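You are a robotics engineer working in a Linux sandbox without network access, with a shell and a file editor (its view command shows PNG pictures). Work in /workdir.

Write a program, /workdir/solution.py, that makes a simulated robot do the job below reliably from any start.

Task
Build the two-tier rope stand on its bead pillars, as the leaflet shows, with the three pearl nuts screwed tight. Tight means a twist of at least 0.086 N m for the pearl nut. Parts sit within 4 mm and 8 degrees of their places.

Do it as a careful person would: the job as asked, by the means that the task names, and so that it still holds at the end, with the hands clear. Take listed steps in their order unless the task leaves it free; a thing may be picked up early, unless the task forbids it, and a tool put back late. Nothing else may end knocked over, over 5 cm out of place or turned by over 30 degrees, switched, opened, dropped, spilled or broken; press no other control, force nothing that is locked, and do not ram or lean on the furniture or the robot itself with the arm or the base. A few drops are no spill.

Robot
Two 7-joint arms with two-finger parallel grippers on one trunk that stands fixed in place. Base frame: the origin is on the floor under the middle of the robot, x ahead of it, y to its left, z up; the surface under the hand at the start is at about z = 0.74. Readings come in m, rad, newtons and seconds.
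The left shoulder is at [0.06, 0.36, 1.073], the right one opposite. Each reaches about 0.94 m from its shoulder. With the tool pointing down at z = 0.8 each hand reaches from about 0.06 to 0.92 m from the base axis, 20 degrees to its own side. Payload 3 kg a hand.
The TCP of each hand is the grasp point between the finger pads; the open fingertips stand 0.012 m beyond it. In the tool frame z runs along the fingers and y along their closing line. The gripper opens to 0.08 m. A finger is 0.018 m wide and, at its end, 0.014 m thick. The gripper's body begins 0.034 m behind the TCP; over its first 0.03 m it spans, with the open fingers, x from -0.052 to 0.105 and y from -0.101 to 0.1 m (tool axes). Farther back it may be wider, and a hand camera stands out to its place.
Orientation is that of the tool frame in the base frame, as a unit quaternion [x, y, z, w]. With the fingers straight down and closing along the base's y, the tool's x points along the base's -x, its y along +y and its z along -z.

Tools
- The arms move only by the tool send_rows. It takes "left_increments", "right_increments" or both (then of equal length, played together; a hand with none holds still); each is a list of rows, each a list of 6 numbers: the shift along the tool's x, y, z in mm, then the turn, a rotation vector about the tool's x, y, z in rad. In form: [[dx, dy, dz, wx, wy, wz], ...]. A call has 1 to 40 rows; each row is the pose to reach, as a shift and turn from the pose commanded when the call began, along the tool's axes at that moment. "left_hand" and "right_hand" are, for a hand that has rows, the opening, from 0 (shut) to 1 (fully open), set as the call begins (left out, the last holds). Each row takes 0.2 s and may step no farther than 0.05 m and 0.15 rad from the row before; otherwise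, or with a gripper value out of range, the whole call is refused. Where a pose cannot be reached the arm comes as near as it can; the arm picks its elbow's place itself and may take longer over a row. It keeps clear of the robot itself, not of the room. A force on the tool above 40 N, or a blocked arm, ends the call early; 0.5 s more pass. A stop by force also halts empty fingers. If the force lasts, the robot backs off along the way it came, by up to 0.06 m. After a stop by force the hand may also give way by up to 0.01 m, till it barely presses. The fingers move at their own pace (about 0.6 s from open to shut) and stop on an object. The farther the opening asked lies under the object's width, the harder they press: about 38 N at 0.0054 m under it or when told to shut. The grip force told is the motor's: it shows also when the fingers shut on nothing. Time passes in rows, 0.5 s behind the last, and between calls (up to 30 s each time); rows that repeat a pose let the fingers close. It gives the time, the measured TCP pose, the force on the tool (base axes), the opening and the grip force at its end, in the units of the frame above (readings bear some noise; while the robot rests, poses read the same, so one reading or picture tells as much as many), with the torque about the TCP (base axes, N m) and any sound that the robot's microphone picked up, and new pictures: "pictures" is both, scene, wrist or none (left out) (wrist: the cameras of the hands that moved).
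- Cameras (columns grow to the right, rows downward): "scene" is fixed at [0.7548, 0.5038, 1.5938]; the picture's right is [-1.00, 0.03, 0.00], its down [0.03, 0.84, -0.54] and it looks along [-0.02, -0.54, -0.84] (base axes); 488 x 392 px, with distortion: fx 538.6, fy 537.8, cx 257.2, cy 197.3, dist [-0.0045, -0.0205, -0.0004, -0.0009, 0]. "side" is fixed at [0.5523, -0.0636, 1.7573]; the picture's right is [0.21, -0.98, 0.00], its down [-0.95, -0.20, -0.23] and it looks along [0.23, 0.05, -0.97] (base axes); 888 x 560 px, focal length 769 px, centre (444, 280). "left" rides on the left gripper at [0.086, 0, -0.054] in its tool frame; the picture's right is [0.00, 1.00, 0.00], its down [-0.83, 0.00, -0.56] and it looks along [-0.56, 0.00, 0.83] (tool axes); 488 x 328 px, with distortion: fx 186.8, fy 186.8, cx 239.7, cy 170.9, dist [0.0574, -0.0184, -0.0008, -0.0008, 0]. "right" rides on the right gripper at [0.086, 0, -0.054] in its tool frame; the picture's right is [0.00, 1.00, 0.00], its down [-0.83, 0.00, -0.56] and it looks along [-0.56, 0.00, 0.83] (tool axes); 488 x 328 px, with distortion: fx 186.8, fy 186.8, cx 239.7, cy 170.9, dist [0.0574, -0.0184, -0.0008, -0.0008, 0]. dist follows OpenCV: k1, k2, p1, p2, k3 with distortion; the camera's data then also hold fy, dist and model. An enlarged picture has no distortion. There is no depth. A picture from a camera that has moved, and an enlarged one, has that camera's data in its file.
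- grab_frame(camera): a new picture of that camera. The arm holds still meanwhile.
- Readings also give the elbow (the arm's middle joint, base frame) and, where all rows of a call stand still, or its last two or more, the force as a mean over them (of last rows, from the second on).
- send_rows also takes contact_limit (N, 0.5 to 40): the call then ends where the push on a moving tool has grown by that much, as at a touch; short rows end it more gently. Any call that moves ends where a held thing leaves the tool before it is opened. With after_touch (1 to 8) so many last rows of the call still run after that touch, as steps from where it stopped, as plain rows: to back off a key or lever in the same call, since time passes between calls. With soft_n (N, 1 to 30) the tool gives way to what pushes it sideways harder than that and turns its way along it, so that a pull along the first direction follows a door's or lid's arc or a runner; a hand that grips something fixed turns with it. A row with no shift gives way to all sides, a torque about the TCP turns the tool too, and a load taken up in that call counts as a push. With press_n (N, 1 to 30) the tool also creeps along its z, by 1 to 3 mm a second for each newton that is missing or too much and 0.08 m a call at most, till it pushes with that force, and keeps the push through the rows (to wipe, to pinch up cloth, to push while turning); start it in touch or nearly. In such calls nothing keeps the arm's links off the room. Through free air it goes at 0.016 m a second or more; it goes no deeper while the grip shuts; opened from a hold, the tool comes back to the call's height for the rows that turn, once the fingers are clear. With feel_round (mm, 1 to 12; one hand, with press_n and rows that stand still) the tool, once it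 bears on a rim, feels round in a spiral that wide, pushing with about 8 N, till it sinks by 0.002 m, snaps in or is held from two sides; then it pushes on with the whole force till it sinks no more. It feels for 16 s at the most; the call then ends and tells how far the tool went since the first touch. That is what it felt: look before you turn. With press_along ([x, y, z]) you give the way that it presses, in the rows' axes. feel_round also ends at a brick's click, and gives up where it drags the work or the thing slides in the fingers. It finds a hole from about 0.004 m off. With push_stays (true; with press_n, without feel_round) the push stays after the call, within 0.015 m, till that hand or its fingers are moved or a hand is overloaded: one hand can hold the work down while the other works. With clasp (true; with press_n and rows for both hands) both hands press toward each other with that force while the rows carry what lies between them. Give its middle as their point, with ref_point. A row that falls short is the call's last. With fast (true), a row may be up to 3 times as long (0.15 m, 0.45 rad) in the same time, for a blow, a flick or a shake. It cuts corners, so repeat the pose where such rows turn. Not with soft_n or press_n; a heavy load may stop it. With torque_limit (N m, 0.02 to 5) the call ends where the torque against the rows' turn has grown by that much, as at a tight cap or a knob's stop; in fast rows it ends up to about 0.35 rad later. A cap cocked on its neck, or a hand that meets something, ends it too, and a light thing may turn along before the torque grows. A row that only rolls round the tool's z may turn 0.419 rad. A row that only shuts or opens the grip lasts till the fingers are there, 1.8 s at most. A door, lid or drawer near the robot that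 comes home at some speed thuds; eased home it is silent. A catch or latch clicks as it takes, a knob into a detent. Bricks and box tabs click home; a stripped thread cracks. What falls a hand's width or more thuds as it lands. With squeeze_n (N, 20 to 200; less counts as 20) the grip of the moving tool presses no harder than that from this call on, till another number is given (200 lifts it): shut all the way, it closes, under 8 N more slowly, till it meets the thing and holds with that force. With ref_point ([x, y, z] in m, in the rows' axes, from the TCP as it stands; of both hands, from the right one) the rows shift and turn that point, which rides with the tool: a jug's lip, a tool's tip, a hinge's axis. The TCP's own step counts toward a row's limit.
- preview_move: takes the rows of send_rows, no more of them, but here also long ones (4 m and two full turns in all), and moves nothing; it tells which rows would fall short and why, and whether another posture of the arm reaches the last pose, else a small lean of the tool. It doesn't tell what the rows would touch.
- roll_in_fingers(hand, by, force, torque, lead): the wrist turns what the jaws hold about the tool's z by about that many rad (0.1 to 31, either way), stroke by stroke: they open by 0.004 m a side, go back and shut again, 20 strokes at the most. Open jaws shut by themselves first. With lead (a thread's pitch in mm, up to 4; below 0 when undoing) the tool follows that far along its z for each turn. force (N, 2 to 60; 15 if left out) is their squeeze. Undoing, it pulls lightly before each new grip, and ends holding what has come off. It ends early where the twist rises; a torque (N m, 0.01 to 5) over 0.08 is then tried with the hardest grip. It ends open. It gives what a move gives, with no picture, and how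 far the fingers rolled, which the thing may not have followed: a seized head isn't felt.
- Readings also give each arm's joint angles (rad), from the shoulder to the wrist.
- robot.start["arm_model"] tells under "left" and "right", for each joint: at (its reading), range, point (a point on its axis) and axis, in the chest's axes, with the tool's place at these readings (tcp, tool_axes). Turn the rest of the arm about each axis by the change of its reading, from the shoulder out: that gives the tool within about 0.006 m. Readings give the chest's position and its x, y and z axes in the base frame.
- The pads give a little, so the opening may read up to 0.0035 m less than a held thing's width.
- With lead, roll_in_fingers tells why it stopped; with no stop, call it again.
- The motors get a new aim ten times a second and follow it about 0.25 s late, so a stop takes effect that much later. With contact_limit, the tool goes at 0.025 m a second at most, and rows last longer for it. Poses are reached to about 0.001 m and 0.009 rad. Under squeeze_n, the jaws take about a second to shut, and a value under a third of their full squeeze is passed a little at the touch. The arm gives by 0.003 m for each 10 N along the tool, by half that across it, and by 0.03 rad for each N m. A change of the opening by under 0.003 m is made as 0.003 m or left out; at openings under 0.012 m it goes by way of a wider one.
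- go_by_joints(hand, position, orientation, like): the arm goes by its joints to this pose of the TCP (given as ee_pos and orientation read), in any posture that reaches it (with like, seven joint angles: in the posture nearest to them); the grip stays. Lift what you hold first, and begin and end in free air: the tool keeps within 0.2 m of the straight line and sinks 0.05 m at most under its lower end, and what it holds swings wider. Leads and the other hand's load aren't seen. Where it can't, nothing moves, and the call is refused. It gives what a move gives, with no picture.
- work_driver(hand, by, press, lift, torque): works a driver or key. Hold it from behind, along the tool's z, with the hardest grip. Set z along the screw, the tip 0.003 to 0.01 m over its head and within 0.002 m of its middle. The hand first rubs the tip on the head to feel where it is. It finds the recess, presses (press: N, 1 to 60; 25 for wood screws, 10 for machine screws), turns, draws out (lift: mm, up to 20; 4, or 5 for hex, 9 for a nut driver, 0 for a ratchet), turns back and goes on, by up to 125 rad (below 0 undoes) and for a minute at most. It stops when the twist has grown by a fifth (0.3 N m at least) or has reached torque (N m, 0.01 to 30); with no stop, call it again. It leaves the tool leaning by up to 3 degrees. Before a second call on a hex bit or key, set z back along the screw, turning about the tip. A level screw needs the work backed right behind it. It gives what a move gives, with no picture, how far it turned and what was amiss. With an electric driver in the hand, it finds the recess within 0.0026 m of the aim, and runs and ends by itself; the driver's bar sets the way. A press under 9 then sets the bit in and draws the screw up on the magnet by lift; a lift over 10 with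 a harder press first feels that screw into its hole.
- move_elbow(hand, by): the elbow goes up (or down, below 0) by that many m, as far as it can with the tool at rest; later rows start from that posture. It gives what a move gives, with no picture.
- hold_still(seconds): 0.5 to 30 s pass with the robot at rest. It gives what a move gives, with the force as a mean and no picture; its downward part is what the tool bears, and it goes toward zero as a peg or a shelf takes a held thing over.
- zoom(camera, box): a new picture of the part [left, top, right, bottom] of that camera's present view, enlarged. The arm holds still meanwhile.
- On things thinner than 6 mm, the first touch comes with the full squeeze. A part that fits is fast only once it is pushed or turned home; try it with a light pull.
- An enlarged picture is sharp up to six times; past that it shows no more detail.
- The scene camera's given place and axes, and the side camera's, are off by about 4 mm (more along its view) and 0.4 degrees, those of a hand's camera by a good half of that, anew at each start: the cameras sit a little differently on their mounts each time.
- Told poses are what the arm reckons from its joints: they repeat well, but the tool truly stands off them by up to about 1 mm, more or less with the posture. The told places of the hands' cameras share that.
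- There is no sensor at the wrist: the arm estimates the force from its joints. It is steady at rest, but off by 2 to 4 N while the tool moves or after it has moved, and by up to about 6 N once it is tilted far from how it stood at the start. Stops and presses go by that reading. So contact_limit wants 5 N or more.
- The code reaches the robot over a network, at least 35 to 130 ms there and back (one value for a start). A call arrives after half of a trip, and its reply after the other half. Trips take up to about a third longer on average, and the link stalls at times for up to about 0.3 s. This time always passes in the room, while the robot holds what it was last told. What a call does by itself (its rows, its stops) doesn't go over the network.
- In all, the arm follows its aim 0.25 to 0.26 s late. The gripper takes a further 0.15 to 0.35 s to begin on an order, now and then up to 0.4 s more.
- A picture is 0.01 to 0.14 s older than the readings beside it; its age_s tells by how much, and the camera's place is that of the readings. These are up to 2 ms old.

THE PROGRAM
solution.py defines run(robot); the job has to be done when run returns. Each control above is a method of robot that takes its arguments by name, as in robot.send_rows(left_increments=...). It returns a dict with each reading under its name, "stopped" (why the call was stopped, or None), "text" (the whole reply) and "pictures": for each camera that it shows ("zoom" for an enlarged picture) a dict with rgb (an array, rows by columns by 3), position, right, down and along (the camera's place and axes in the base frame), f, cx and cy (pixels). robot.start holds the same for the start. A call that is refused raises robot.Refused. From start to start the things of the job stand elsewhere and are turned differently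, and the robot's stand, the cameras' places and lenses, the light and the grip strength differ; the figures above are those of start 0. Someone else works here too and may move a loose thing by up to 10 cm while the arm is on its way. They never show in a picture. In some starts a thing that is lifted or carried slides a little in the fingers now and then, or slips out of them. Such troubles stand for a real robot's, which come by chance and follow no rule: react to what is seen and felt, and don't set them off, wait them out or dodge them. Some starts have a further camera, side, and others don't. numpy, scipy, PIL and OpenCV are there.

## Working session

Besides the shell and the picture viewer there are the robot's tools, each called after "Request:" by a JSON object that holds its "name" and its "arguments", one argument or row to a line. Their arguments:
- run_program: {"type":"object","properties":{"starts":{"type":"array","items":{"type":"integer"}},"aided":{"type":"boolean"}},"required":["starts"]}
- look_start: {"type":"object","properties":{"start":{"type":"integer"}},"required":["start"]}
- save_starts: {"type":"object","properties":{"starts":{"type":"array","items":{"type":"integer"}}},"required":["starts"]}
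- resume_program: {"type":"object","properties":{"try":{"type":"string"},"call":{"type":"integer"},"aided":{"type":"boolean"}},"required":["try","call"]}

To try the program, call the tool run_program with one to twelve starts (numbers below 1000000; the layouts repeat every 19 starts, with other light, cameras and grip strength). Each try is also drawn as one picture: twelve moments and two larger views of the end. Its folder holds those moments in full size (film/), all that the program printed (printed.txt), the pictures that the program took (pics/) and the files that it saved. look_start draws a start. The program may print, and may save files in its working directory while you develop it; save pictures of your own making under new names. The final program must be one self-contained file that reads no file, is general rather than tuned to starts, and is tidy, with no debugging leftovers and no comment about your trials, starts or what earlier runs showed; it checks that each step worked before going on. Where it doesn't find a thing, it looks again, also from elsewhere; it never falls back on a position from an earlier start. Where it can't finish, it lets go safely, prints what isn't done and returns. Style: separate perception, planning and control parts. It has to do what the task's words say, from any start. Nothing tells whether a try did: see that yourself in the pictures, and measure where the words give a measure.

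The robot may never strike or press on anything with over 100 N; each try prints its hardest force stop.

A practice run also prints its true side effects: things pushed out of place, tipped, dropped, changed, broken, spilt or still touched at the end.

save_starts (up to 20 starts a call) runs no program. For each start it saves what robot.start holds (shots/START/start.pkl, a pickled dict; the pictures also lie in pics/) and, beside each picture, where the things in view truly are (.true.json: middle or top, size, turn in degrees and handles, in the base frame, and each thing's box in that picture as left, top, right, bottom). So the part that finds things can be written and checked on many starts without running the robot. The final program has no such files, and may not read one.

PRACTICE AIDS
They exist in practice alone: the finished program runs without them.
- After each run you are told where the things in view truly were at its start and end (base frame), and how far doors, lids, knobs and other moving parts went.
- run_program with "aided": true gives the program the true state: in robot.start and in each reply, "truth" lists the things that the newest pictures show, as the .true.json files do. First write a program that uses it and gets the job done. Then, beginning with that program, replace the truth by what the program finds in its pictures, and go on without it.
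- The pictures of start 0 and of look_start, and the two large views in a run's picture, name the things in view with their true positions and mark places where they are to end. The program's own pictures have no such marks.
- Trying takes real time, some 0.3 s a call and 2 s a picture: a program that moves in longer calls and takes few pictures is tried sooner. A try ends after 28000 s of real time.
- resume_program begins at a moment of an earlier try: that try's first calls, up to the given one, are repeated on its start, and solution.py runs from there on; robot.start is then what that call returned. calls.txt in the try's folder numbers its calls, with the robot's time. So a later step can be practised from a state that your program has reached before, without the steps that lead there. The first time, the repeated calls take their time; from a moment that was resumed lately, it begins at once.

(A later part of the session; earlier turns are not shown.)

```bash
cd /workdir; cat src/c_plan.py src/d_hand.py
```

```text
# ======================================================================================
# Planning
# ======================================================================================

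ARM_SPAN = 0.703  # from shoulder to wrist, with the elbow still a little bent
WRIST_BACK, WRIST_ASIDE, WRIST_RADIUS = 0.207, 0.088, 0.07
YAW_MIDDLE, YAW_PLAY = np.radians(47), np.radians(155)  # the last joint's range about the arm's bearing
INWARD_LEAN = np.radians(16)  # how far the fingers may point back towards the shoulder
LEANS = np.radians([0, -10, -18, -25, -32, -40, -50, 12, 25])
MARGIN = 0.003

# By kind: the opening to come with, how far back the hand looks first, and where its fingertips pinch a wall.
OPENING = {"blue": 0.044, "pearl": 0.044, "nut": 0.04, "large": 0.026, "small": 0.024}
HOVER = {"blue": 0.05, "pearl": 0.05, "nut": 0.05, "large": 0.11, "small": 0.11}
PINCH_HEIGHT = {"large": 0.017, "small": 0.009}
STAGING = 0.018  # how far over a rod's tip a part is aimed


def make_pose(place, yaw, lean=0.0):
    """A pose is [x, y, z, yaw, lean, roll]. With all angles zero the fingers point down and close along y.

    A lean swings the fingers away from the hand's camera, towards the yaw's heading.
    """
    return np.array([*place, yaw, lean, 0.0])


def tool_at(pose):
    turn = Rotation.from_euler("ZYX", [pose[3], -pose[4], pose[5]]).as_matrix()
    return Thing("tool", pose[:3], turn * [-1.0, 1.0, -1.0])


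def shifted(pose, by):
    return pose + np.r_[by, 0.0, 0.0, 0.0]


def raised(pose, by):
    return shifted(pose, by * UP)


def backed(pose, by):
    return shifted(pose, -by * tool_at(pose).axis)


def in_hand(thing, pose):
    """A thing in the tool frame once it is gripped at this pose. A bead's top is the face nearer the palm."""
    held = thing.within(tool_at(pose))
    return held.flipped() if thing.kind in LAYERS and held.axis[2] > 0 else held


def rise_of(seat, world):
    """How far a thing goes down the rods from their tips to this seat."""
    return world.stand.place[2] + ROD_TOP - (seat.place[2] - STANDING[seat.kind])


def gap_between(some, others):
    return (cdist(some[:, :3], others[:, :3]) - some[:, 3:] - others[:, 3]).min(initial=np.inf)


def room_at(places, things):
    """The level distance from each place to the nearest of these balls."""
    return (cdist(places[:, :2], things[:, :2]) - things[:, 3]).min(1, initial=1.0)


class Planner:
    """Reach, clearance and the choice of poses for one arm."""

    def __init__(self, side, shoulder, world):
        self.shoulder, self.world = shoulder, world
        self.yaw_middle = YAW_MIDDLE if side == "right" else -YAW_MIDDLE
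        self.tried = []  # poses that have not helped since the job last got on

    # ---- what the arm can do ----

    def bearing(self, place):
        return np.arctan2(place[1] - self.shoulder[1], place[0] - self.shoulder[0])

    def middle_yaw(self, place):
        return self.bearing(place) + self.yaw_middle

    def pose_of(self, tool):
        """The tool's pose, its yaw counted as the last joint would get there."""
        yaw, pitch, roll = Rotation.from_matrix(tool.turn * [-1.0, 1.0, -1.0]).as_euler("ZYX")
        middle = self.middle_yaw(tool.place)
        return np.r_[tool.place, middle + wrap(yaw - middle), -pitch, roll]

    def holding(self, held, target):
        """The pose that brings a held thing to the target's pose."""
        turn = target.turn @ held.turn.T
        return self.pose_of(Thing("tool", target.place - turn @ held.place, turn))

    def wrist(self, tool):
        flange = tool.place - WRIST_BACK * tool.axis
        inward = self.shoulder - flange
        return flange + WRIST_ASIDE * unit(inward - (inward @ tool.axis) * tool.axis)

    def reaches(self, pose, slack=0.0):
        tool = tool_at(pose)
        return (np.linalg.norm(self.wrist(tool) - self.shoulder) <= ARM_SPAN + slack
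                and abs(pose[3] - self.middle_yaw(pose)) <= YAW_PLAY + 15 * slack
                and tool.axis @ heading(self.bearing(pose)) >= -np.sin(INWARD_LEAN + 15 * slack))

    def clearance(self, pose, opening, things, held=None):
        """The least gap from the hand, and what it holds, to these balls and to the board."""
        tool, boxes = tool_at(pose), np.r_[BODY_BOXES, finger_boxes(opening)]
        lowest = pose[2] + (boxes * tool.turn[2]).min(1).sum(1).min()
        local = (things[:, :3] - tool.place) @ tool.turn
        beside = np.maximum(np.maximum(boxes[:, None, 0] - local, local - boxes[:, None, 1]), 0)
        gaps = [lowest - self.world.board + MARGIN, (np.linalg.norm(beside, axis=2) - things[:, 3]).min(initial=np.inf),
                gap_between(balls(self.wrist(tool), WRIST_RADIUS), things)]
        if held:
            load = np.c_[tool.at(held.balls[:, :3]), held.balls[:, 3]]
            gaps += [gap_between(load, things), (load[:, 2] - load[:, 3]).min() - self.world.board]
        return min(gaps)

    def route(self, start, goal, opening, held=None):
        """Waypoints from start to goal: straight if that is clear, else over the things, turning nearer in."""
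        things = self.world.obstacles()
        wanted = min([0.012] + [self.clearance(pose, opening, things, held) - 0.001 for pose in (start, goal)])

        def is_clear(a, b):
            steps = int(max(np.linalg.norm(b[:3] - a[:3]) / 0.012, np.abs(b[3:] - a[3:]).max() / 0.12)) + 1
            return all(self.reaches(pose, slack=0.008) and self.clearance(pose, opening, things, held) >= wanted
                       for pose in np.linspace(a, b, steps + 1)[1:])

        options = [[goal]]
        for z in max(start[2], goal[2]) + np.arange(0.0, 0.19, 0.02):
            over_start, over_goal = raised(start, z - start[2]), raised(goal, z - goal[2])
            between = (over_start[:3] + over_goal[:3]) / 2
            between -= max(apart(between, self.shoulder) - 0.66, 0.0) * heading(self.bearing(between))
            upright = [make_pose(between, end[3]) for end in (start, goal)]
            options += [[over_start, over_goal, goal], [over_start, *upright, over_goal, goal]]
        return next((legs for legs in options if all(map(is_clear, [start] + legs, legs))), None)

    # ---- choosing poses; each choice is a cost and a pose, or infinity and None ----

    def cheapest(self, options, surcharge):
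        """The best of these (cost, pose) options, counting the surcharge that each pose turns out to have."""
        best_cost, best = np.inf, None
        for cost, pose in sorted(options, key=lambda option: option[0]):
            if cost >= best_cost:
                break
            if self.reaches(pose):
                cost += sum(apart(pose, old) < 0.03 and abs(pose[3] - old[3]) < 0.6 for old in self.tried)
                cost += surcharge(pose) if cost < best_cost else 0.0
                if cost < best_cost:
                    best_cost, best = cost, pose
        return best_cost, best

    def crowding(self, poses, opening, things):
        """A cost for how tight it gets at these poses; infinite if any is blocked or out of reach."""
        least = 0.007
        for pose in poses:
            least = min(least, self.clearance(pose, opening, things))
            if least < MARGIN or not self.reaches(pose):
                return np.inf
        return 150 * (0.007 - least)

    def effort(self, pose):
        """A cost for an awkward pose."""
        stretch = max(apart(pose, self.shoulder) - 0.7, 0.0)
        return 3 * np.hypot(pose[4], pose[5]) + 0.06 * abs(pose[3] - self.bearing(pose)) + stretch

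    def grips(self, thing):
        """Poses that pinch a tray's wall, or that close across a bead's or nut's axis."""
        if thing.is_tray:
            leans = [0.0] if thing.stands else [0.0, 0.35, -0.35]
            for angle, across, lean in product(np.arange(24) * np.pi / 12, (np.pi / 2, -np.pi / 2), leans):
                height = PINCH_HEIGHT[thing.kind] + FINGERTIP + 0.008 * abs(lean)
                local = make_pose(RIM_RADIUS[thing.kind] * heading(angle) + height * UP, angle + across, lean)
                yield self.pose_of(tool_at(local).on(thing))
            return
        yaws = np.arctan2(thing.axis[1], thing.axis[0]) + np.array([0, np.pi])
        for yaw, lean in product(np.arange(36) * np.pi / 18 if thing.stands else yaws, LEANS):
            pose = self.pose_of(tool_at(make_pose(thing.place, yaw, lean)))
            yield backed(pose, 0.005 + 0.0035 * lean ** 2)

    def approach_cost(self, thing, pose):
        things = self.world.obstacles(without=[] if thing.is_tray else [thing])
        way = [backed(pose, by) for by in np.linspace(0, HOVER[thing.kind], 8)]
        return self.crowding(way + [raised(pose, 0.02)], OPENING[thing.kind], things)

    def grasp(self, thing, then=lambda held: 0.0):
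        """Where to take hold of a thing; `then` tells what the next move would cost with it held so."""
        def surcharge(pose):
            cost = self.approach_cost(thing, pose)
            return cost + then(in_hand(thing, pose)) if cost < np.inf else cost
        return self.cheapest([(self.effort(pose), pose) for pose in self.grips(thing)], surcharge)

    def seatings(self, held, seat):
        """The poses that put a held thing on its seat, in any of the turns that fit."""
        turns = np.arange(3) * THIRD if held.is_tray else np.arange(36) * np.pi / 18
        return [self.holding(held, seat.moved(0.0, turn * UP)) for turn in turns]

    def shortfall(self, pose, seat, things):
        """How far short of a seating pose the hand has to stop on its way down."""
        for by in np.linspace(rise_of(seat, self.world), 0, 24):
            lower = raised(pose, by)
            if not self.reaches(lower) or self.clearance(lower, OPENING[seat.kind], things) < MARGIN:
                return by + 0.002
        return 0.0

    def seating(self, held, seat, yaw):
        """How to put a held thing on its seat, the yaw near this one. A bead may slide the last way alone."""
        things, rise = self.world.obstacles(), rise_of(seat, self.world)
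        allowed = rise - 0.012 if seat.kind in LAYERS else 0.0
        unavoidable = max(rise - 0.042, 0.0)  # the rod's tip then comes to the palm

        def surcharge(seated):
            cost = self.crowding([raised(seated, STAGING)], OPENING[seat.kind], things)
            short = self.shortfall(raised(seated, -rise), seat, things) if cost < np.inf else np.inf
            return cost + 60 * max(short - unavoidable, 0.0) if short <= allowed else np.inf

        at_tips = [raised(pose, rise) for pose in self.seatings(held, seat)]
        options = [(0.06 * abs(pose[3] - yaw) + np.hypot(pose[4], pose[5]), pose) for pose in at_tips]
        return self.cheapest(options, surcharge)

    def free_spots(self, kind):
        """The roomiest places on the board, between those where things stood at first."""
        spots = np.array([(a + b) / 2 for a, b in combinations_with_replacement(self.world.ground, 2)])
        spots[:, 2] = self.world.board
        room = room_at(spots, self.world.obstacles()) - RIM_RADIUS.get(kind, 0.025)
        merit = np.minimum(room, 0.08) - 0.5 * np.abs(apart(spots, self.shoulder) - 0.7)
        return [spots[k] for k in np.argsort(-merit) if room[k] > 0.01][:6]

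    def resting(self, held, lying=False):
        """Where to set a held thing down: so that it comes to stand, or lying with its foot away from the arm."""
        things, options = self.world.obstacles(), []
        for rank, spot in enumerate(self.free_spots(held.kind)):
            for yaw in np.arange(12) * np.pi / 6:
                pose = self.holding(held, Thing(held.kind, spot, rotation(yaw * UP)))
                if lying:
                    leans = [pose[4] - np.sign(pose[4]) * np.pi / 2]
                else:  # a bead or nut rights itself from a small tilt
                    leans = pose[4] - np.sign(pose[4]) * np.arange(0, 0.01 if held.is_tray else 0.4, 0.09)
                for lean in leans:
                    leaning = np.r_[0, 0, 0, pose[3], lean, pose[5]]
                    thing = held.on(tool_at(leaning))
                    height = LYING[held.kind] if lying else STANDING[held.kind] + 0.007 * np.sin(thing.tilt)
                    leaning = shifted(leaning, spot + (height + 0.001) * UP - thing.place)
                    fault = 1 + thing.axis @ heading(self.bearing(spot)) if lying else 4 * thing.tilt
                    options.append((0.05 * rank + fault + 0.2 * self.effort(leaning), leaning))
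        return self.cheapest(options, lambda pose: self.crowding(
            [pose, raised(pose, 0.03), backed(pose, 0.03)], OPENING[held.kind], things))


def work_spot(world, shoulders):
    """The nearest place for the large tray where upright hands of both arms reach all three rods, or None."""
    stand, others = world.stand, balls_of(world.loose)
    moves = np.mgrid[-50:21, -40:41, 0:1].reshape(3, -1).T * 0.004
    stretch = np.max([apart(stand.sites(0) + moves[:, None], shoulder).max(1) for shoulder in shoulders], axis=0)
    moves, stretch = moves[stretch < 0.83], stretch[stretch < 0.83]
    room = room_at(stand.place + moves, others) - RIM_RADIUS["large"]
    cost = np.linalg.norm(moves, axis=1) + 4 * np.maximum(stretch - 0.783, 0) + 3 * np.maximum(0.031 - room, 0)
    spots = stand.place + moves[np.argsort(cost)]
    return next((spot for spot in spots if can_slide(world, spot)), None)


def can_slide(world, spot):
    """Whether the stand can be slid straight to this spot."""
    room = room_at(np.linspace(world.stand.place, spot, 15), balls_of(world.loose)) - RIM_RADIUS["large"]
    return room.min() >= min(0.011, room[0] - 0.001)


# ======================================================================================
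# Control: one hand
# ======================================================================================

GRIP_WIDTH = {"blue": 0.0295, "pearl": 0.0295, "nut": 0.0243, "large": 0.0064, "small": 0.0064}  # as it reads
GIVE = 0.0003  # of the arm along the tool, for each newton


class Hand:
    """Moves one arm and keeps track of the pose that it was last told."""

    def __init__(self, robot, side, world, shoulders):
        self.robot, self.side, self.world = robot, side, world
        self.plan = Planner(side, shoulders[side], world)
        self.eye = Eye(robot, side, world, list(shoulders.values()))
        self._read(robot.start)
        self.aim = self.pose.copy()

    @property
    def held(self):
        return self.world.held.get(self.side)

    def grips(self, kind):
        return abs(self.opening - GRIP_WIDTH[kind]) < 0.0028

    def _read(self, readings):
        self.pose = self.plan.pose_of(tool_in(readings, self.side))
        self.opening = readings[self.side + "_width"]

    def _send(self, rows, end, opening=None, **options):
        """Plays rows that lead to the pose `end`. Tells why they were stopped or fell short, if so."""
        options[self.side + "_increments"] = np.round(rows, 5).tolist()
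        if opening is not None:
            options[self.side + "_hand"] = min(opening / FULL_OPENING, 1.0)
        try:
            reply = self.robot.send_rows(**options)
        except self.robot.Refused as refusal:
            raise Setback(f"a move was refused: {refusal}") from refusal
        self._read(reply)
        miss = self.pose - end
        miss[3] = wrap(miss[3])
        self.pose[3] = end[3] + miss[3]
        off = max(np.linalg.norm(miss[:3]) / 0.002, np.abs(miss[3:]).max() / 0.02)
        self.aim = self.pose.copy() if reply["stopped"] or off > 1 else end + 0.2 * miss
        if self.held and ("left the tool" in (reply["stopped"] or "") or not self.grips(self.held.kind)):
            raise Setback(f"the {NAMES[self.world.held.pop(self.side).kind]} slipped out of the fingers")
        return reply["stopped"] or ("it fell short" if off > 2.5 else None)

    def _follow(self, poses, opening=None, **options):
        """Plays a list of poses, in as many calls as that takes."""
        while poses:
            tool, rows = tool_at(self.aim), []
            for pose in poses[:40]:
                step = tool_at(pose).within(tool)
                turn = Rotation.from_matrix(step.turn).as_rotvec()
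                if rows and np.linalg.norm(turn) > 2.8:
                    break
                rows.append(np.r_[1000 * step.place, turn])
            stopped = self._send(rows, poses[len(rows) - 1], opening, **options)
            if stopped:
                return stopped
            poses = poses[len(rows):]
        return None

    def _steps(self, waypoints, step):
        poses, here = [], self.aim
        for there in waypoints:
            count = max(np.linalg.norm(there[:3] - here[:3]) / step, np.linalg.norm(there[3:] - here[3:]) / 0.115)
            if count > 0.01:
                poses += poses[-1:] + list(np.linspace(here, there, int(count) + 2)[1:])
            here = there
        return poses or [here]

    def move(self, *waypoints, step=0.03, opening=None):
        """Goes straight through the waypoints and checks that it got there."""
        stopped = self._follow(self._steps(waypoints, step), opening)
        if stopped:
            raise Setback(f"the {self.side} hand did not get there: {stopped}")

    def travel(self, goal, opening=None):
        """Goes to the goal by a way that is clear of all that is known."""
        legs = self.plan.route(self.aim, goal, max(self.opening, opening or 0.0), self.held)
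        if legs is None:
            raise Setback(f"no clear way for the {self.side} hand")
        self.move(*legs, opening=opening)

    def feel(self, goal, limit=6.0):
        """Goes gently towards the goal till it touches something. Tells how far it then still is."""
        self._follow(self._steps([goal], 0.01), contact_limit=limit)
        return np.linalg.norm(self.pose[:3] - goal[:3])

    def shut(self, force):
        self._follow([self.aim] * 2, 0.0, squeeze_n=force)

    def open(self, opening):
        self.world.held.pop(self.side, None)
        self._follow([self.aim] * 2, opening)

    def spin(self, angle, sink=0.0, rate=0.4, **options):
        """Rolls the upright tool clockwise, seen from above, while it sinks. `rate` is the turn a row."""
        share = np.linspace(0, 1, max(int(abs(angle) / rate) + 2, 4))[1:, None]
        return self._send(share * [0, 0, 1000 * sink, 0, 0, angle], self.aim + [0, 0, -sink, -angle, 0, 0], **options)

    def let_up(self, force):
        """Takes back a push of this force along the tool."""
        self._send([[0, 0, -1000 * GIVE * force, 0, 0, 0]] * 2, self.aim)
        self.aim = self.pose.copy()
```

```bash
cd /workdir; cat src/e_job.py dev/spy.py build.sh
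```

```text
# ======================================================================================
# Control: the steps of the job
# ======================================================================================

PATIENCE = 9  # steps in a row that may pass without the job getting on
SQUEEZE = {"blue": 25, "pearl": 25, "nut": 25, "large": 25, "small": 60}

# For the left hand, and mirrored for the right: where it waits, and from where it looks around (x, y, yaw).
PARKING = (0.52, 0.33, 0.98)
VANTAGES = [(0.72, 0.17, 0.0), (0.74, 0.17, -3.1), (0.72, 0.0, -1.6), (0.6, 0.1, 0.0), (0.68, 0.36, 0.0)]
VANTAGE_HEIGHT = 0.95

NUT_GRIP = 0.0085  # of the TCP over the pearl's middle, so that the open fingers pass over the tray's rim
NUT_OPENING = 0.034
FIRST_TURN, STROKE, NIP = 0.5, 4.8, 0.8
FREE_TURN = 2 * np.pi * THREAD_TRAVEL / THREAD_PITCH - 3.0  # a nut is sure to run freely for so long
PRESS = 10  # newtons that keep the stand from turning with a nut
SLIP_SINK = 0.0009  # a nip sinks by more than this only if the fingers slip round the nut


class Job:
    """Does the leaflet's steps one by one, each by what the world shows at the time."""

    def __init__(self, robot):
        start = robot.start
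        shoulders = {side: np.array(start["arm_model"][side]["point"][0]) @ start["chest axes"] + start["chest position"]
                     for side in ("left", "right")}
        self.world = World()
        self.shoulders = list(shoulders.values())
        self.hands = [Hand(robot, side, self.world, shoulders) for side in shoulders]
        self.active = None  # the hand that is over the board
        self.home = None  # where the stand stood at first

    # ---- the order of things ----

    def build(self):
        """Takes step after step; after a setback it gets clear, looks around and goes on from what it finds."""
        best, tries, upset = -1, 0, True
        while tries < PATIENCE:
            tries += 1
            try:
                if upset:
                    self.get_clear()
                    self.survey()
                step = self.next_step()
                if step is None:
                    return
                step()
                upset = False
            except Setback as setback:
                print(f"Setback: {setback}.")
                upset = True
            progress = len(self.world.fitted()) + len(self.world.tight)
            if progress > best:
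                best, tries = progress, 0
                for hand in self.hands:
                    hand.plan.tried.clear()

    def next_step(self):
        world = self.world
        if world.stand_lost:
            raise Setback("the large tray is not to be seen")
        if len(world.tight) == 3:
            astray = apart(world.stand.place, self.home) > 0.01 and can_slide(world, self.home)
            return partial(self.slide_stand, self.home) if astray else None
        if max(apart(world.stand.sites(0), shoulder).max() for shoulder in self.shoulders) > 0.795:
            spot = work_spot(world, self.shoulders)
            if spot is not None and apart(spot, world.stand.place) > 0.012:
                return partial(self.slide_stand, spot)
        for rod in world.nut_turn.keys() - world.tight:
            return partial(self.screw_nut, rod)
        return partial(self.fit_part, min(world.open_seats()))

    def undone(self):
        world = self.world
        counts = [(9 - sum(world.beads_on), "bead(s) not threaded"), (1 - world.top_on, "small tray not put on"),
                  (3 - len(world.tight), "nut(s) not screwed tight")]
        return [f"{count} {what}" for count, what in counts if count]

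    def finish(self):
        """Sets down whatever is still held and takes both hands away."""
        steps = [self.get_clear]
        for hand in self.hands:
            steps += [partial(self.set_down, hand)] * bool(hand.held) + [partial(self.park, hand)]
        for step in steps:
            try:
                step()
            except Setback as setback:
                print(f"Setback: {setback}.")

    # ---- getting about and looking around ----

    def park(self, hand):
        hand.travel(make_pose(np.multiply(PARKING, [1, np.sign(hand.plan.shoulder[1]), 1]), 0.0))

    def use(self, hand):
        """Takes the other hand out of the way."""
        if self.active not in (None, hand):
            self.park(self.active)
        self.active = hand

    def get_clear(self):
        """Lets go of whatever is not being carried, and rises."""
        hand = self.active
        if hand is None or hand.aim[2] > VANTAGE_HEIGHT - 0.02:
            return
        if not hand.held:
            hand.open(max(hand.opening + 0.012, OPENING["small"]))
        top = raised(hand.aim, VANTAGE_HEIGHT - 0.015 - hand.aim[2])
        while not hand.plan.reaches(top, slack=0.004) and apart(top, hand.plan.shoulder) > 0.6:
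            top = shifted(top, -0.01 * heading(hand.plan.bearing(top)))
        hand.move(raised(hand.aim, min(0.04, top[2] - hand.aim[2])), top, step=0.015)

    def survey(self):
        """Looks from one place after another till all parts are accounted for."""
        world = self.world
        if self.active and self.active.eye.calibrated and world.missing():
            self.active.eye.search()
        for x, y, yaw in VANTAGES:
            for hand in sorted(self.hands, key=lambda hand: hand is not self.active):
                if hand.eye.calibrated and not world.missing():
                    continue
                side = np.sign(hand.plan.shoulder[1])
                self.use(hand)
                hand.travel(make_pose([x, side * y, VANTAGE_HEIGHT], side * yaw), None if hand.held else FULL_OPENING)
                if not hand.eye.calibrated:
                    hand.eye.calibrate()
                hand.eye.search()
        if self.home is None and not world.stand_lost:
            self.home = world.stand.place
            world.ground = [thing.place for thing in world.loose + [world.stand]]

    # ---- taking and leaving things ----

    def choose(self, things, then=None):
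        """The free hand, the thing and the pose for the cheapest grasp, or None."""
        choices = []
        for hand, thing in product([hand for hand in self.hands if not hand.held], things):
            cost, pose = hand.plan.grasp(thing, *[partial(then, hand)] if then else [])
            if pose is not None:
                choices.append((cost + 0.3 * (hand is not self.active), hand, thing, pose))
        return min(choices, key=lambda choice: choice[0])[1:] if choices else None

    def grip(self, hand, thing, pose, measure):
        """Closes on a thing where `measure` finds it from close by. Gives it as it is then held."""
        self.use(hand)
        hand.plan.tried.append(pose)
        planned, hover = thing.within(tool_at(pose)), HOVER[thing.kind]
        hand.travel(backed(pose, hover), OPENING[thing.kind])
        thing = measure()
        pose = hand.plan.holding(planned, thing)
        if hand.plan.approach_cost(thing, pose) == np.inf:
            raise Setback(f"there is no room to take the {NAMES[thing.kind]} this way")
        hand.move(backed(pose, hover), backed(pose, 0.035))
        if hand.feel(pose) > 0.003:
            raise Setback(f"the fingers met something beside the {NAMES[thing.kind]}")
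        hand.shut(SQUEEZE[thing.kind])
        if not hand.grips(thing.kind):
            raise Setback(f"the fingers missed the {NAMES[thing.kind]}")
        return thing

    def pick_up(self, hand, thing, pose):
        world = self.world
        thing = self.grip(hand, thing, pose, partial(hand.eye.measure_loose, thing))
        held = in_hand(thing, hand.pose)
        world.held[hand.side] = held if thing.is_tray else held.moved([0.0, -held.place[1], 0.0])
        world.loose.remove(thing)
        hand.move(raised(hand.aim, 0.025), step=0.015)

    def set_down(self, hand):
        """Stands the held thing on a free spot; if it can't stand yet, lays it where it can be stood up next."""
        self.use(hand)
        held = hand.held
        _, pose = hand.plan.resting(held)
        if pose is None and not held.is_tray:
            _, pose = hand.plan.resting(held, lying=True)
        if pose is None:
            raise Setback(f"there is no place to set the {NAMES[held.kind]} down")
        hand.plan.tried.append(pose)
        hand.travel(raised(pose, 0.03))
        if hand.feel(pose) > 0.006:
            raise Setback(f"the place for the {NAMES[held.kind]} is not free")
        hand.open(OPENING[held.kind])
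        hand.move(backed(hand.aim, 0.03))
        self.get_clear()
        self.survey()

    def slide_stand(self, spot):
        """Slides the stand over the board by its uppermost rim."""
        world = self.world

        def rim():
            return world.top_seat() if world.top_on else world.stand

        def target():
            return rim().moved(np.r_[spot[:2] - world.stand.place[:2], 0.0])

        def measure():
            hand.eye.look()
            hand.eye.measure_stand()
            hand.eye.note_parts()
            return rim()

        def cost_there(hand, held):
            there = hand.plan.holding(held, target())
            way = np.linspace(hand.plan.holding(held, rim()), there, 8)
            return hand.plan.crowding([*way, raised(there, 0.11)], OPENING["large"], balls_of(world.loose))

        choice = self.choose([rim()], cost_there)
        if choice is None:
            raise Setback("the stand cannot be taken hold of")
        hand, thing, pose = choice
        self.grip(hand, thing, pose, measure)
        shift = target().place - rim().place
        world.stand_lost = True
        hand.move(shifted(hand.aim, shift), step=0.01)
        hand.open(OPENING[thing.kind])
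        world.stand, world.stand_lost = world.stand.moved(shift), False
        hand.move(raised(hand.aim, HOVER[thing.kind]))
        measure()

    # ---- putting parts on the rods ----

    def fetch(self, seat):
        """Picks up a part for this seat, or else moves one so that it can be picked up next."""
        def cost_to_seat(hand, held):
            return hand.plan.seating(held, seat, 0.0)[0] if held.is_tray else 0.0

        def cost_to_stand(hand, held):
            return hand.plan.resting(held)[0]

        things = [thing for thing in self.world.loose if thing.kind == seat.kind]
        if not things:
            raise Setback(f"no {NAMES[seat.kind]} is to be seen")
        fallen_in = [thing for thing in things if apart(thing.place, self.world.stand.place) < RIM_RADIUS["large"]]
        for group in (fallen_in, things):
            choice = self.choose([thing for thing in group if thing.stands], cost_to_seat)
            if choice:
                self.pick_up(*choice)
                return
            choice = self.choose(group, cost_to_stand) or self.choose(group)
            if choice:
                self.pick_up(*choice)
                self.set_down(choice[0])
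                return
        raise Setback(f"the {NAMES[seat.kind]} cannot be taken hold of")

    def aim_at_seat(self, hand, rod):
        """Carries the held part over its rod and aims it by sight. Gives the pose that has it at the rod's tip."""
        world, eye = self.world, hand.eye
        _, pose = hand.plan.seating(hand.held, world.open_seats()[rod], hand.aim[3])
        if pose is None:
            return None
        hand.plan.tried.append(pose)
        for _ in range(3):
            hand.travel(raised(pose, STAGING))
            eye.look()
            close = eye.measure_held()
            eye.measure_stand([] if hand.held.is_tray else [close, eye.close_up(world.stand.at(0.085 * UP), 0.07)])
            seat, earlier = world.open_seats()[rod], pose
            pose = min(hand.plan.seatings(hand.held, seat), key=lambda seated: abs(seated[3] - earlier[3]))
            pose = raised(pose, rise_of(seat, world))
            if np.linalg.norm(pose[:3] - earlier[:3]) < 0.005 and np.abs(pose[3:] - earlier[3:]).max() < 0.05:
                return pose
        raise Setback(f"the {NAMES[seat.kind]} does not keep its place in the fingers")

    def fit_part(self, rod):
        """Puts the next part on this rod, or the small tray on all three, and checks that it sits there."""
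        world = self.world
        if not world.held:
            self.fetch(world.open_seats()[rod])
        hand = next((hand for hand in self.hands if hand.held), None)
        if hand is None:
            return
        self.use(hand)
        at_tip = self.aim_at_seat(hand, rod) if hand.held.kind == world.open_seats()[rod].kind else None
        if at_tip is None:
            self.set_down(hand)
            return

        seat = world.open_seats()[rod]
        rise = rise_of(seat, world)
        if seat.kind == "nut":  # it is to touch the thread
            depth, enough = rise + 0.003, 0.0025
        else:
            depth = rise - max(hand.plan.shortfall(raised(at_tip, -rise), seat, world.obstacles()), 0.001)
            enough = min(depth - 0.002, 0.012)
        hand.move(raised(at_tip, 0.005))
        for limit in (6.0, 12.0):
            hand.feel(raised(at_tip, -depth), limit)
            sunk = at_tip[2] - hand.pose[2]
            if sunk >= enough:
                break
        if sunk < (0.0 if seat.kind == "nut" else 0.007):
            raise Setback(f"the {NAMES[seat.kind]} does not go on")
        if seat.kind == "nut":
            held = world.held.pop(hand.side)
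            hand.move(hand.plan.holding(held, held.on(tool_at(hand.aim)).moved(0.0, -FIRST_TURN * UP)))
        hand.open(OPENING[seat.kind])
        hand.move(raised(hand.aim, sunk + (0.06 if seat.is_tray else STAGING)))
        hand.eye.look()
        if not hand.eye.sees_on(seat):
            raise Setback(f"the {NAMES[seat.kind]} is not on its seat")
        world.fill(rod)

    # ---- screwing ----

    def screw_nut(self, rod):
        """Runs a nut down its stud stroke by stroke, and tightens it."""
        world = self.world
        place = world.nut_seat(rod).place
        hand = min(self.hands, key=lambda hand: apart(place, hand.plan.shoulder) + 0.05 * (hand is not self.active))
        wound_back = hand.plan.middle_yaw(place) + STROKE / 2
        self.use(hand)
        hand.travel(make_pose(place + 0.05 * UP, wound_back), NUT_OPENING)
        hand.eye.look()
        hand.eye.measure_stand()
        while rod not in world.tight:
            seat = world.nut_seat(rod)
            nut = hand.eye.sees_on(seat)
            if nut is None or world.nut_turn[rod] > 2 * FREE_TURN:
                del world.nut_turn[rod]
                raise Setback("the nut is not going down its stud")
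            world.stand = world.stand.moved(np.r_[nut.place[:2] - seat.place[:2], 0.0])
            pose = make_pose(world.nut_seat(rod).place + NUT_GRIP * UP, wound_back)
            hand.move(raised(pose, 0.008), pose, step=0.015)
            hand.shut(SQUEEZE["nut"])
            if not hand.grips("nut"):
                raise Setback("the fingers missed the nut")
            if world.nut_turn[rod] + STROKE < FREE_TURN:
                world.nut_turn[rod] += STROKE
                hand.spin(STROKE, sink=STROKE / (2 * np.pi) * THREAD_PITCH)
            else:
                self.nip_up(hand, rod)
            hand.open(NUT_OPENING)
            hand.move(raised(hand.aim, 0.012))
            if rod not in world.tight:
                hand.spin(hand.aim[3] - wound_back)
                hand.eye.look()
        hand.move(raised(hand.aim, 0.03))

    def nip_up(self, hand, rod):
        """Turns a gripped nut on in short nips, pressing the stand down meanwhile.

        The light grip is the torque limit: it slips at about 0.25 N m, well past
        tight, and once it slips the press makes the fingers sink.
        """
        press = {"press_n": PRESS, "push_stays": True}
        hand.spin(0.0, **press)
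        for _ in range(round(STROKE / NIP)):
            height = hand.pose[2]
            self.world.nut_turn[rod] += NIP
            hand.spin(NIP, rate=0.12, **press)
            if height - hand.pose[2] > SLIP_SINK:
                self.world.tight.add(rod)
                break
        hand.let_up(PRESS)


def run(robot):
    job = Job(robot)
    job.build()
    job.finish()
    undone = job.undone()
    print("Not done: " + ", ".join(undone) + "." if undone else "The stand is built and its nuts are tight.")

# ---------------- dev wrapper (not part of the final program) ----------------
import pickle,time,traceback
LOG=open('log.txt','a');T0=time.time();REC=open('rec.pkl','ab')
def log(*a): __builtins__['print'](f'[{time.time()-T0:.0f}]',*a,file=LOG,flush=True) if isinstance(__builtins__,dict) else __builtins__.print(f'[{time.time()-T0:.0f}]',*a,file=LOG,flush=True)
_print=print
def print(*a): log('PRINT',*a);_print(*a)
np.set_printoptions(precision=4,suppress=True,linewidth=250)
KIND={'pillar bead':'blue','pillar pearl':'pearl','pearl nut':'nut','large rope tray':'large','small rope tray':'small'}
class Spy:
    def __init__(s,r): s.r=r;s.start=r.start;s.Refused=r.Refused;s.state=r.start;s.truth=r.start.get('truth');s.n=0;s.hook=None
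    def __getattr__(s,name):
        def f(**kw):
            r=getattr(s.r,name)(**kw);s.n+=1
            if 'left_ee_pos' in r: s.state=r
            if r.get('truth') is not None and r.get('pictures') and name!='zoom': s.truth=r['truth']
            ex=[l for l in r['text'].split('\n') if not l.startswith(('left_','right_','chest','time')) and 'joints allow' not in l and 'times;' not in l]
            if name=='send_rows':
                sd='left' if 'left_increments' in kw else 'right'
                log('  ',s.n,r['time'],sd[0],r[sd+'_ee_pos'],'w',r[sd+'_width'],r[sd+'_grasp_force'],'f',r[sd+'_wrist_force'],'q',np.round(r[sd+'_joint angles'],1).tolist(),{k:round(float(v),3) for k,v in kw.items() if 'incr' not in k},'|'.join(ex)[:260])
            return r
        return f
def err(t):
    c=[x for x in SPY.truth or [] if KIND.get(x['name'])==t.kind]
    if not c: return ''
    mid=t.at({'nut':-0.005,'large':0.052,'small':0.0113}.get(t.kind,0)*UP)
    x=min(c,key=lambda x:np.linalg.norm(x['centre']-mid))
    return f"ERR {np.round((mid-x['centre'])*1000,1)} tilt {np.degrees(t.tilt):.0f}/{x['tilt']}"+(f" dyaw {np.degrees(wrap(t.yaw-np.radians(x['yaw']+90),THIRD)):.1f}" if t.is_tray else '')
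def show(t): return f'{t.kind} {t.place} tilt {np.degrees(t.tilt):.0f}' if isinstance(t,Thing) else t.side if isinstance(t,Hand) else str(np.r_[t[:3],np.degrees(t[3:]).round()]) if isinstance(t,np.ndarray) and len(t)==6 else str(t)
def traced(cls,name):
    f=getattr(cls,name)
    def g(self,*a,**k):
        log('>',SPY.n,name,*[show(x) for x in a if not callable(x)]);return f(self,*a,**k)
    setattr(cls,name,g)
for _n in('survey','get_clear','slide_stand','fit_part','pick_up','set_down','screw_nut','nip_up','finish'): traced(Job,_n)
def fitlog(name):
    f=globals()[name]
    def g(*a,**k):
        r=f(*a,**k)
        if name=='recognise': log('    ~',SPY.n,name,a[1],r and show(r),r and err(r))
        elif name=='locate_camera': log('    ~',SPY.n,name,r[0].place,round(r[1],2))
        elif traceback.extract_stack(limit=3)[-2].name!='best_of' and traceback.extract_stack(limit=3)[-3].name!='best_of': log('    ~',SPY.n,name,show(r[0]),'share',round(float(r[1]),2),err(r[0]))
        return r
    globals()[name]=g
for _n in('recognise','locate_camera','fit_part','fit_stand','fit_top','fit_rim'): fitlog(_n)
_V=View.__init__
def _vi(self,picture,camera,tool,opening):
    _V(self,picture,camera,tool,opening);d={k:v for k,v in picture.items() if k!='rgb'}
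    pickle.dump(dict(n=SPY.n,pic=d,png=cv2.imencode('.png',np.asarray(picture['rgb']))[1],camera=(camera.place,camera.turn),tool=(tool.place,tool.turn),opening=opening,truth=SPY.truth),REC);REC.flush()
View.__init__=_vi
_run=run
def run(robot):
    global SPY
    SPY=Spy(robot)
    try: (globals().get('dev_run') or _run)(SPY)
    except Exception: log('CRASH',traceback.format_exc());raise
#!/bin/sh
# usage: build.sh [extra dev files]
cd /workdir; cat src/a_*.py src/b*.py src/c_*.py src/d_*.py src/e_*.py "$@" > solution.py; python -m pyflakes solution.py 2>/dev/null; python -c "import ast;ast.parse(open('/workdir/solution.py').read())"; wc -l solution.py
```

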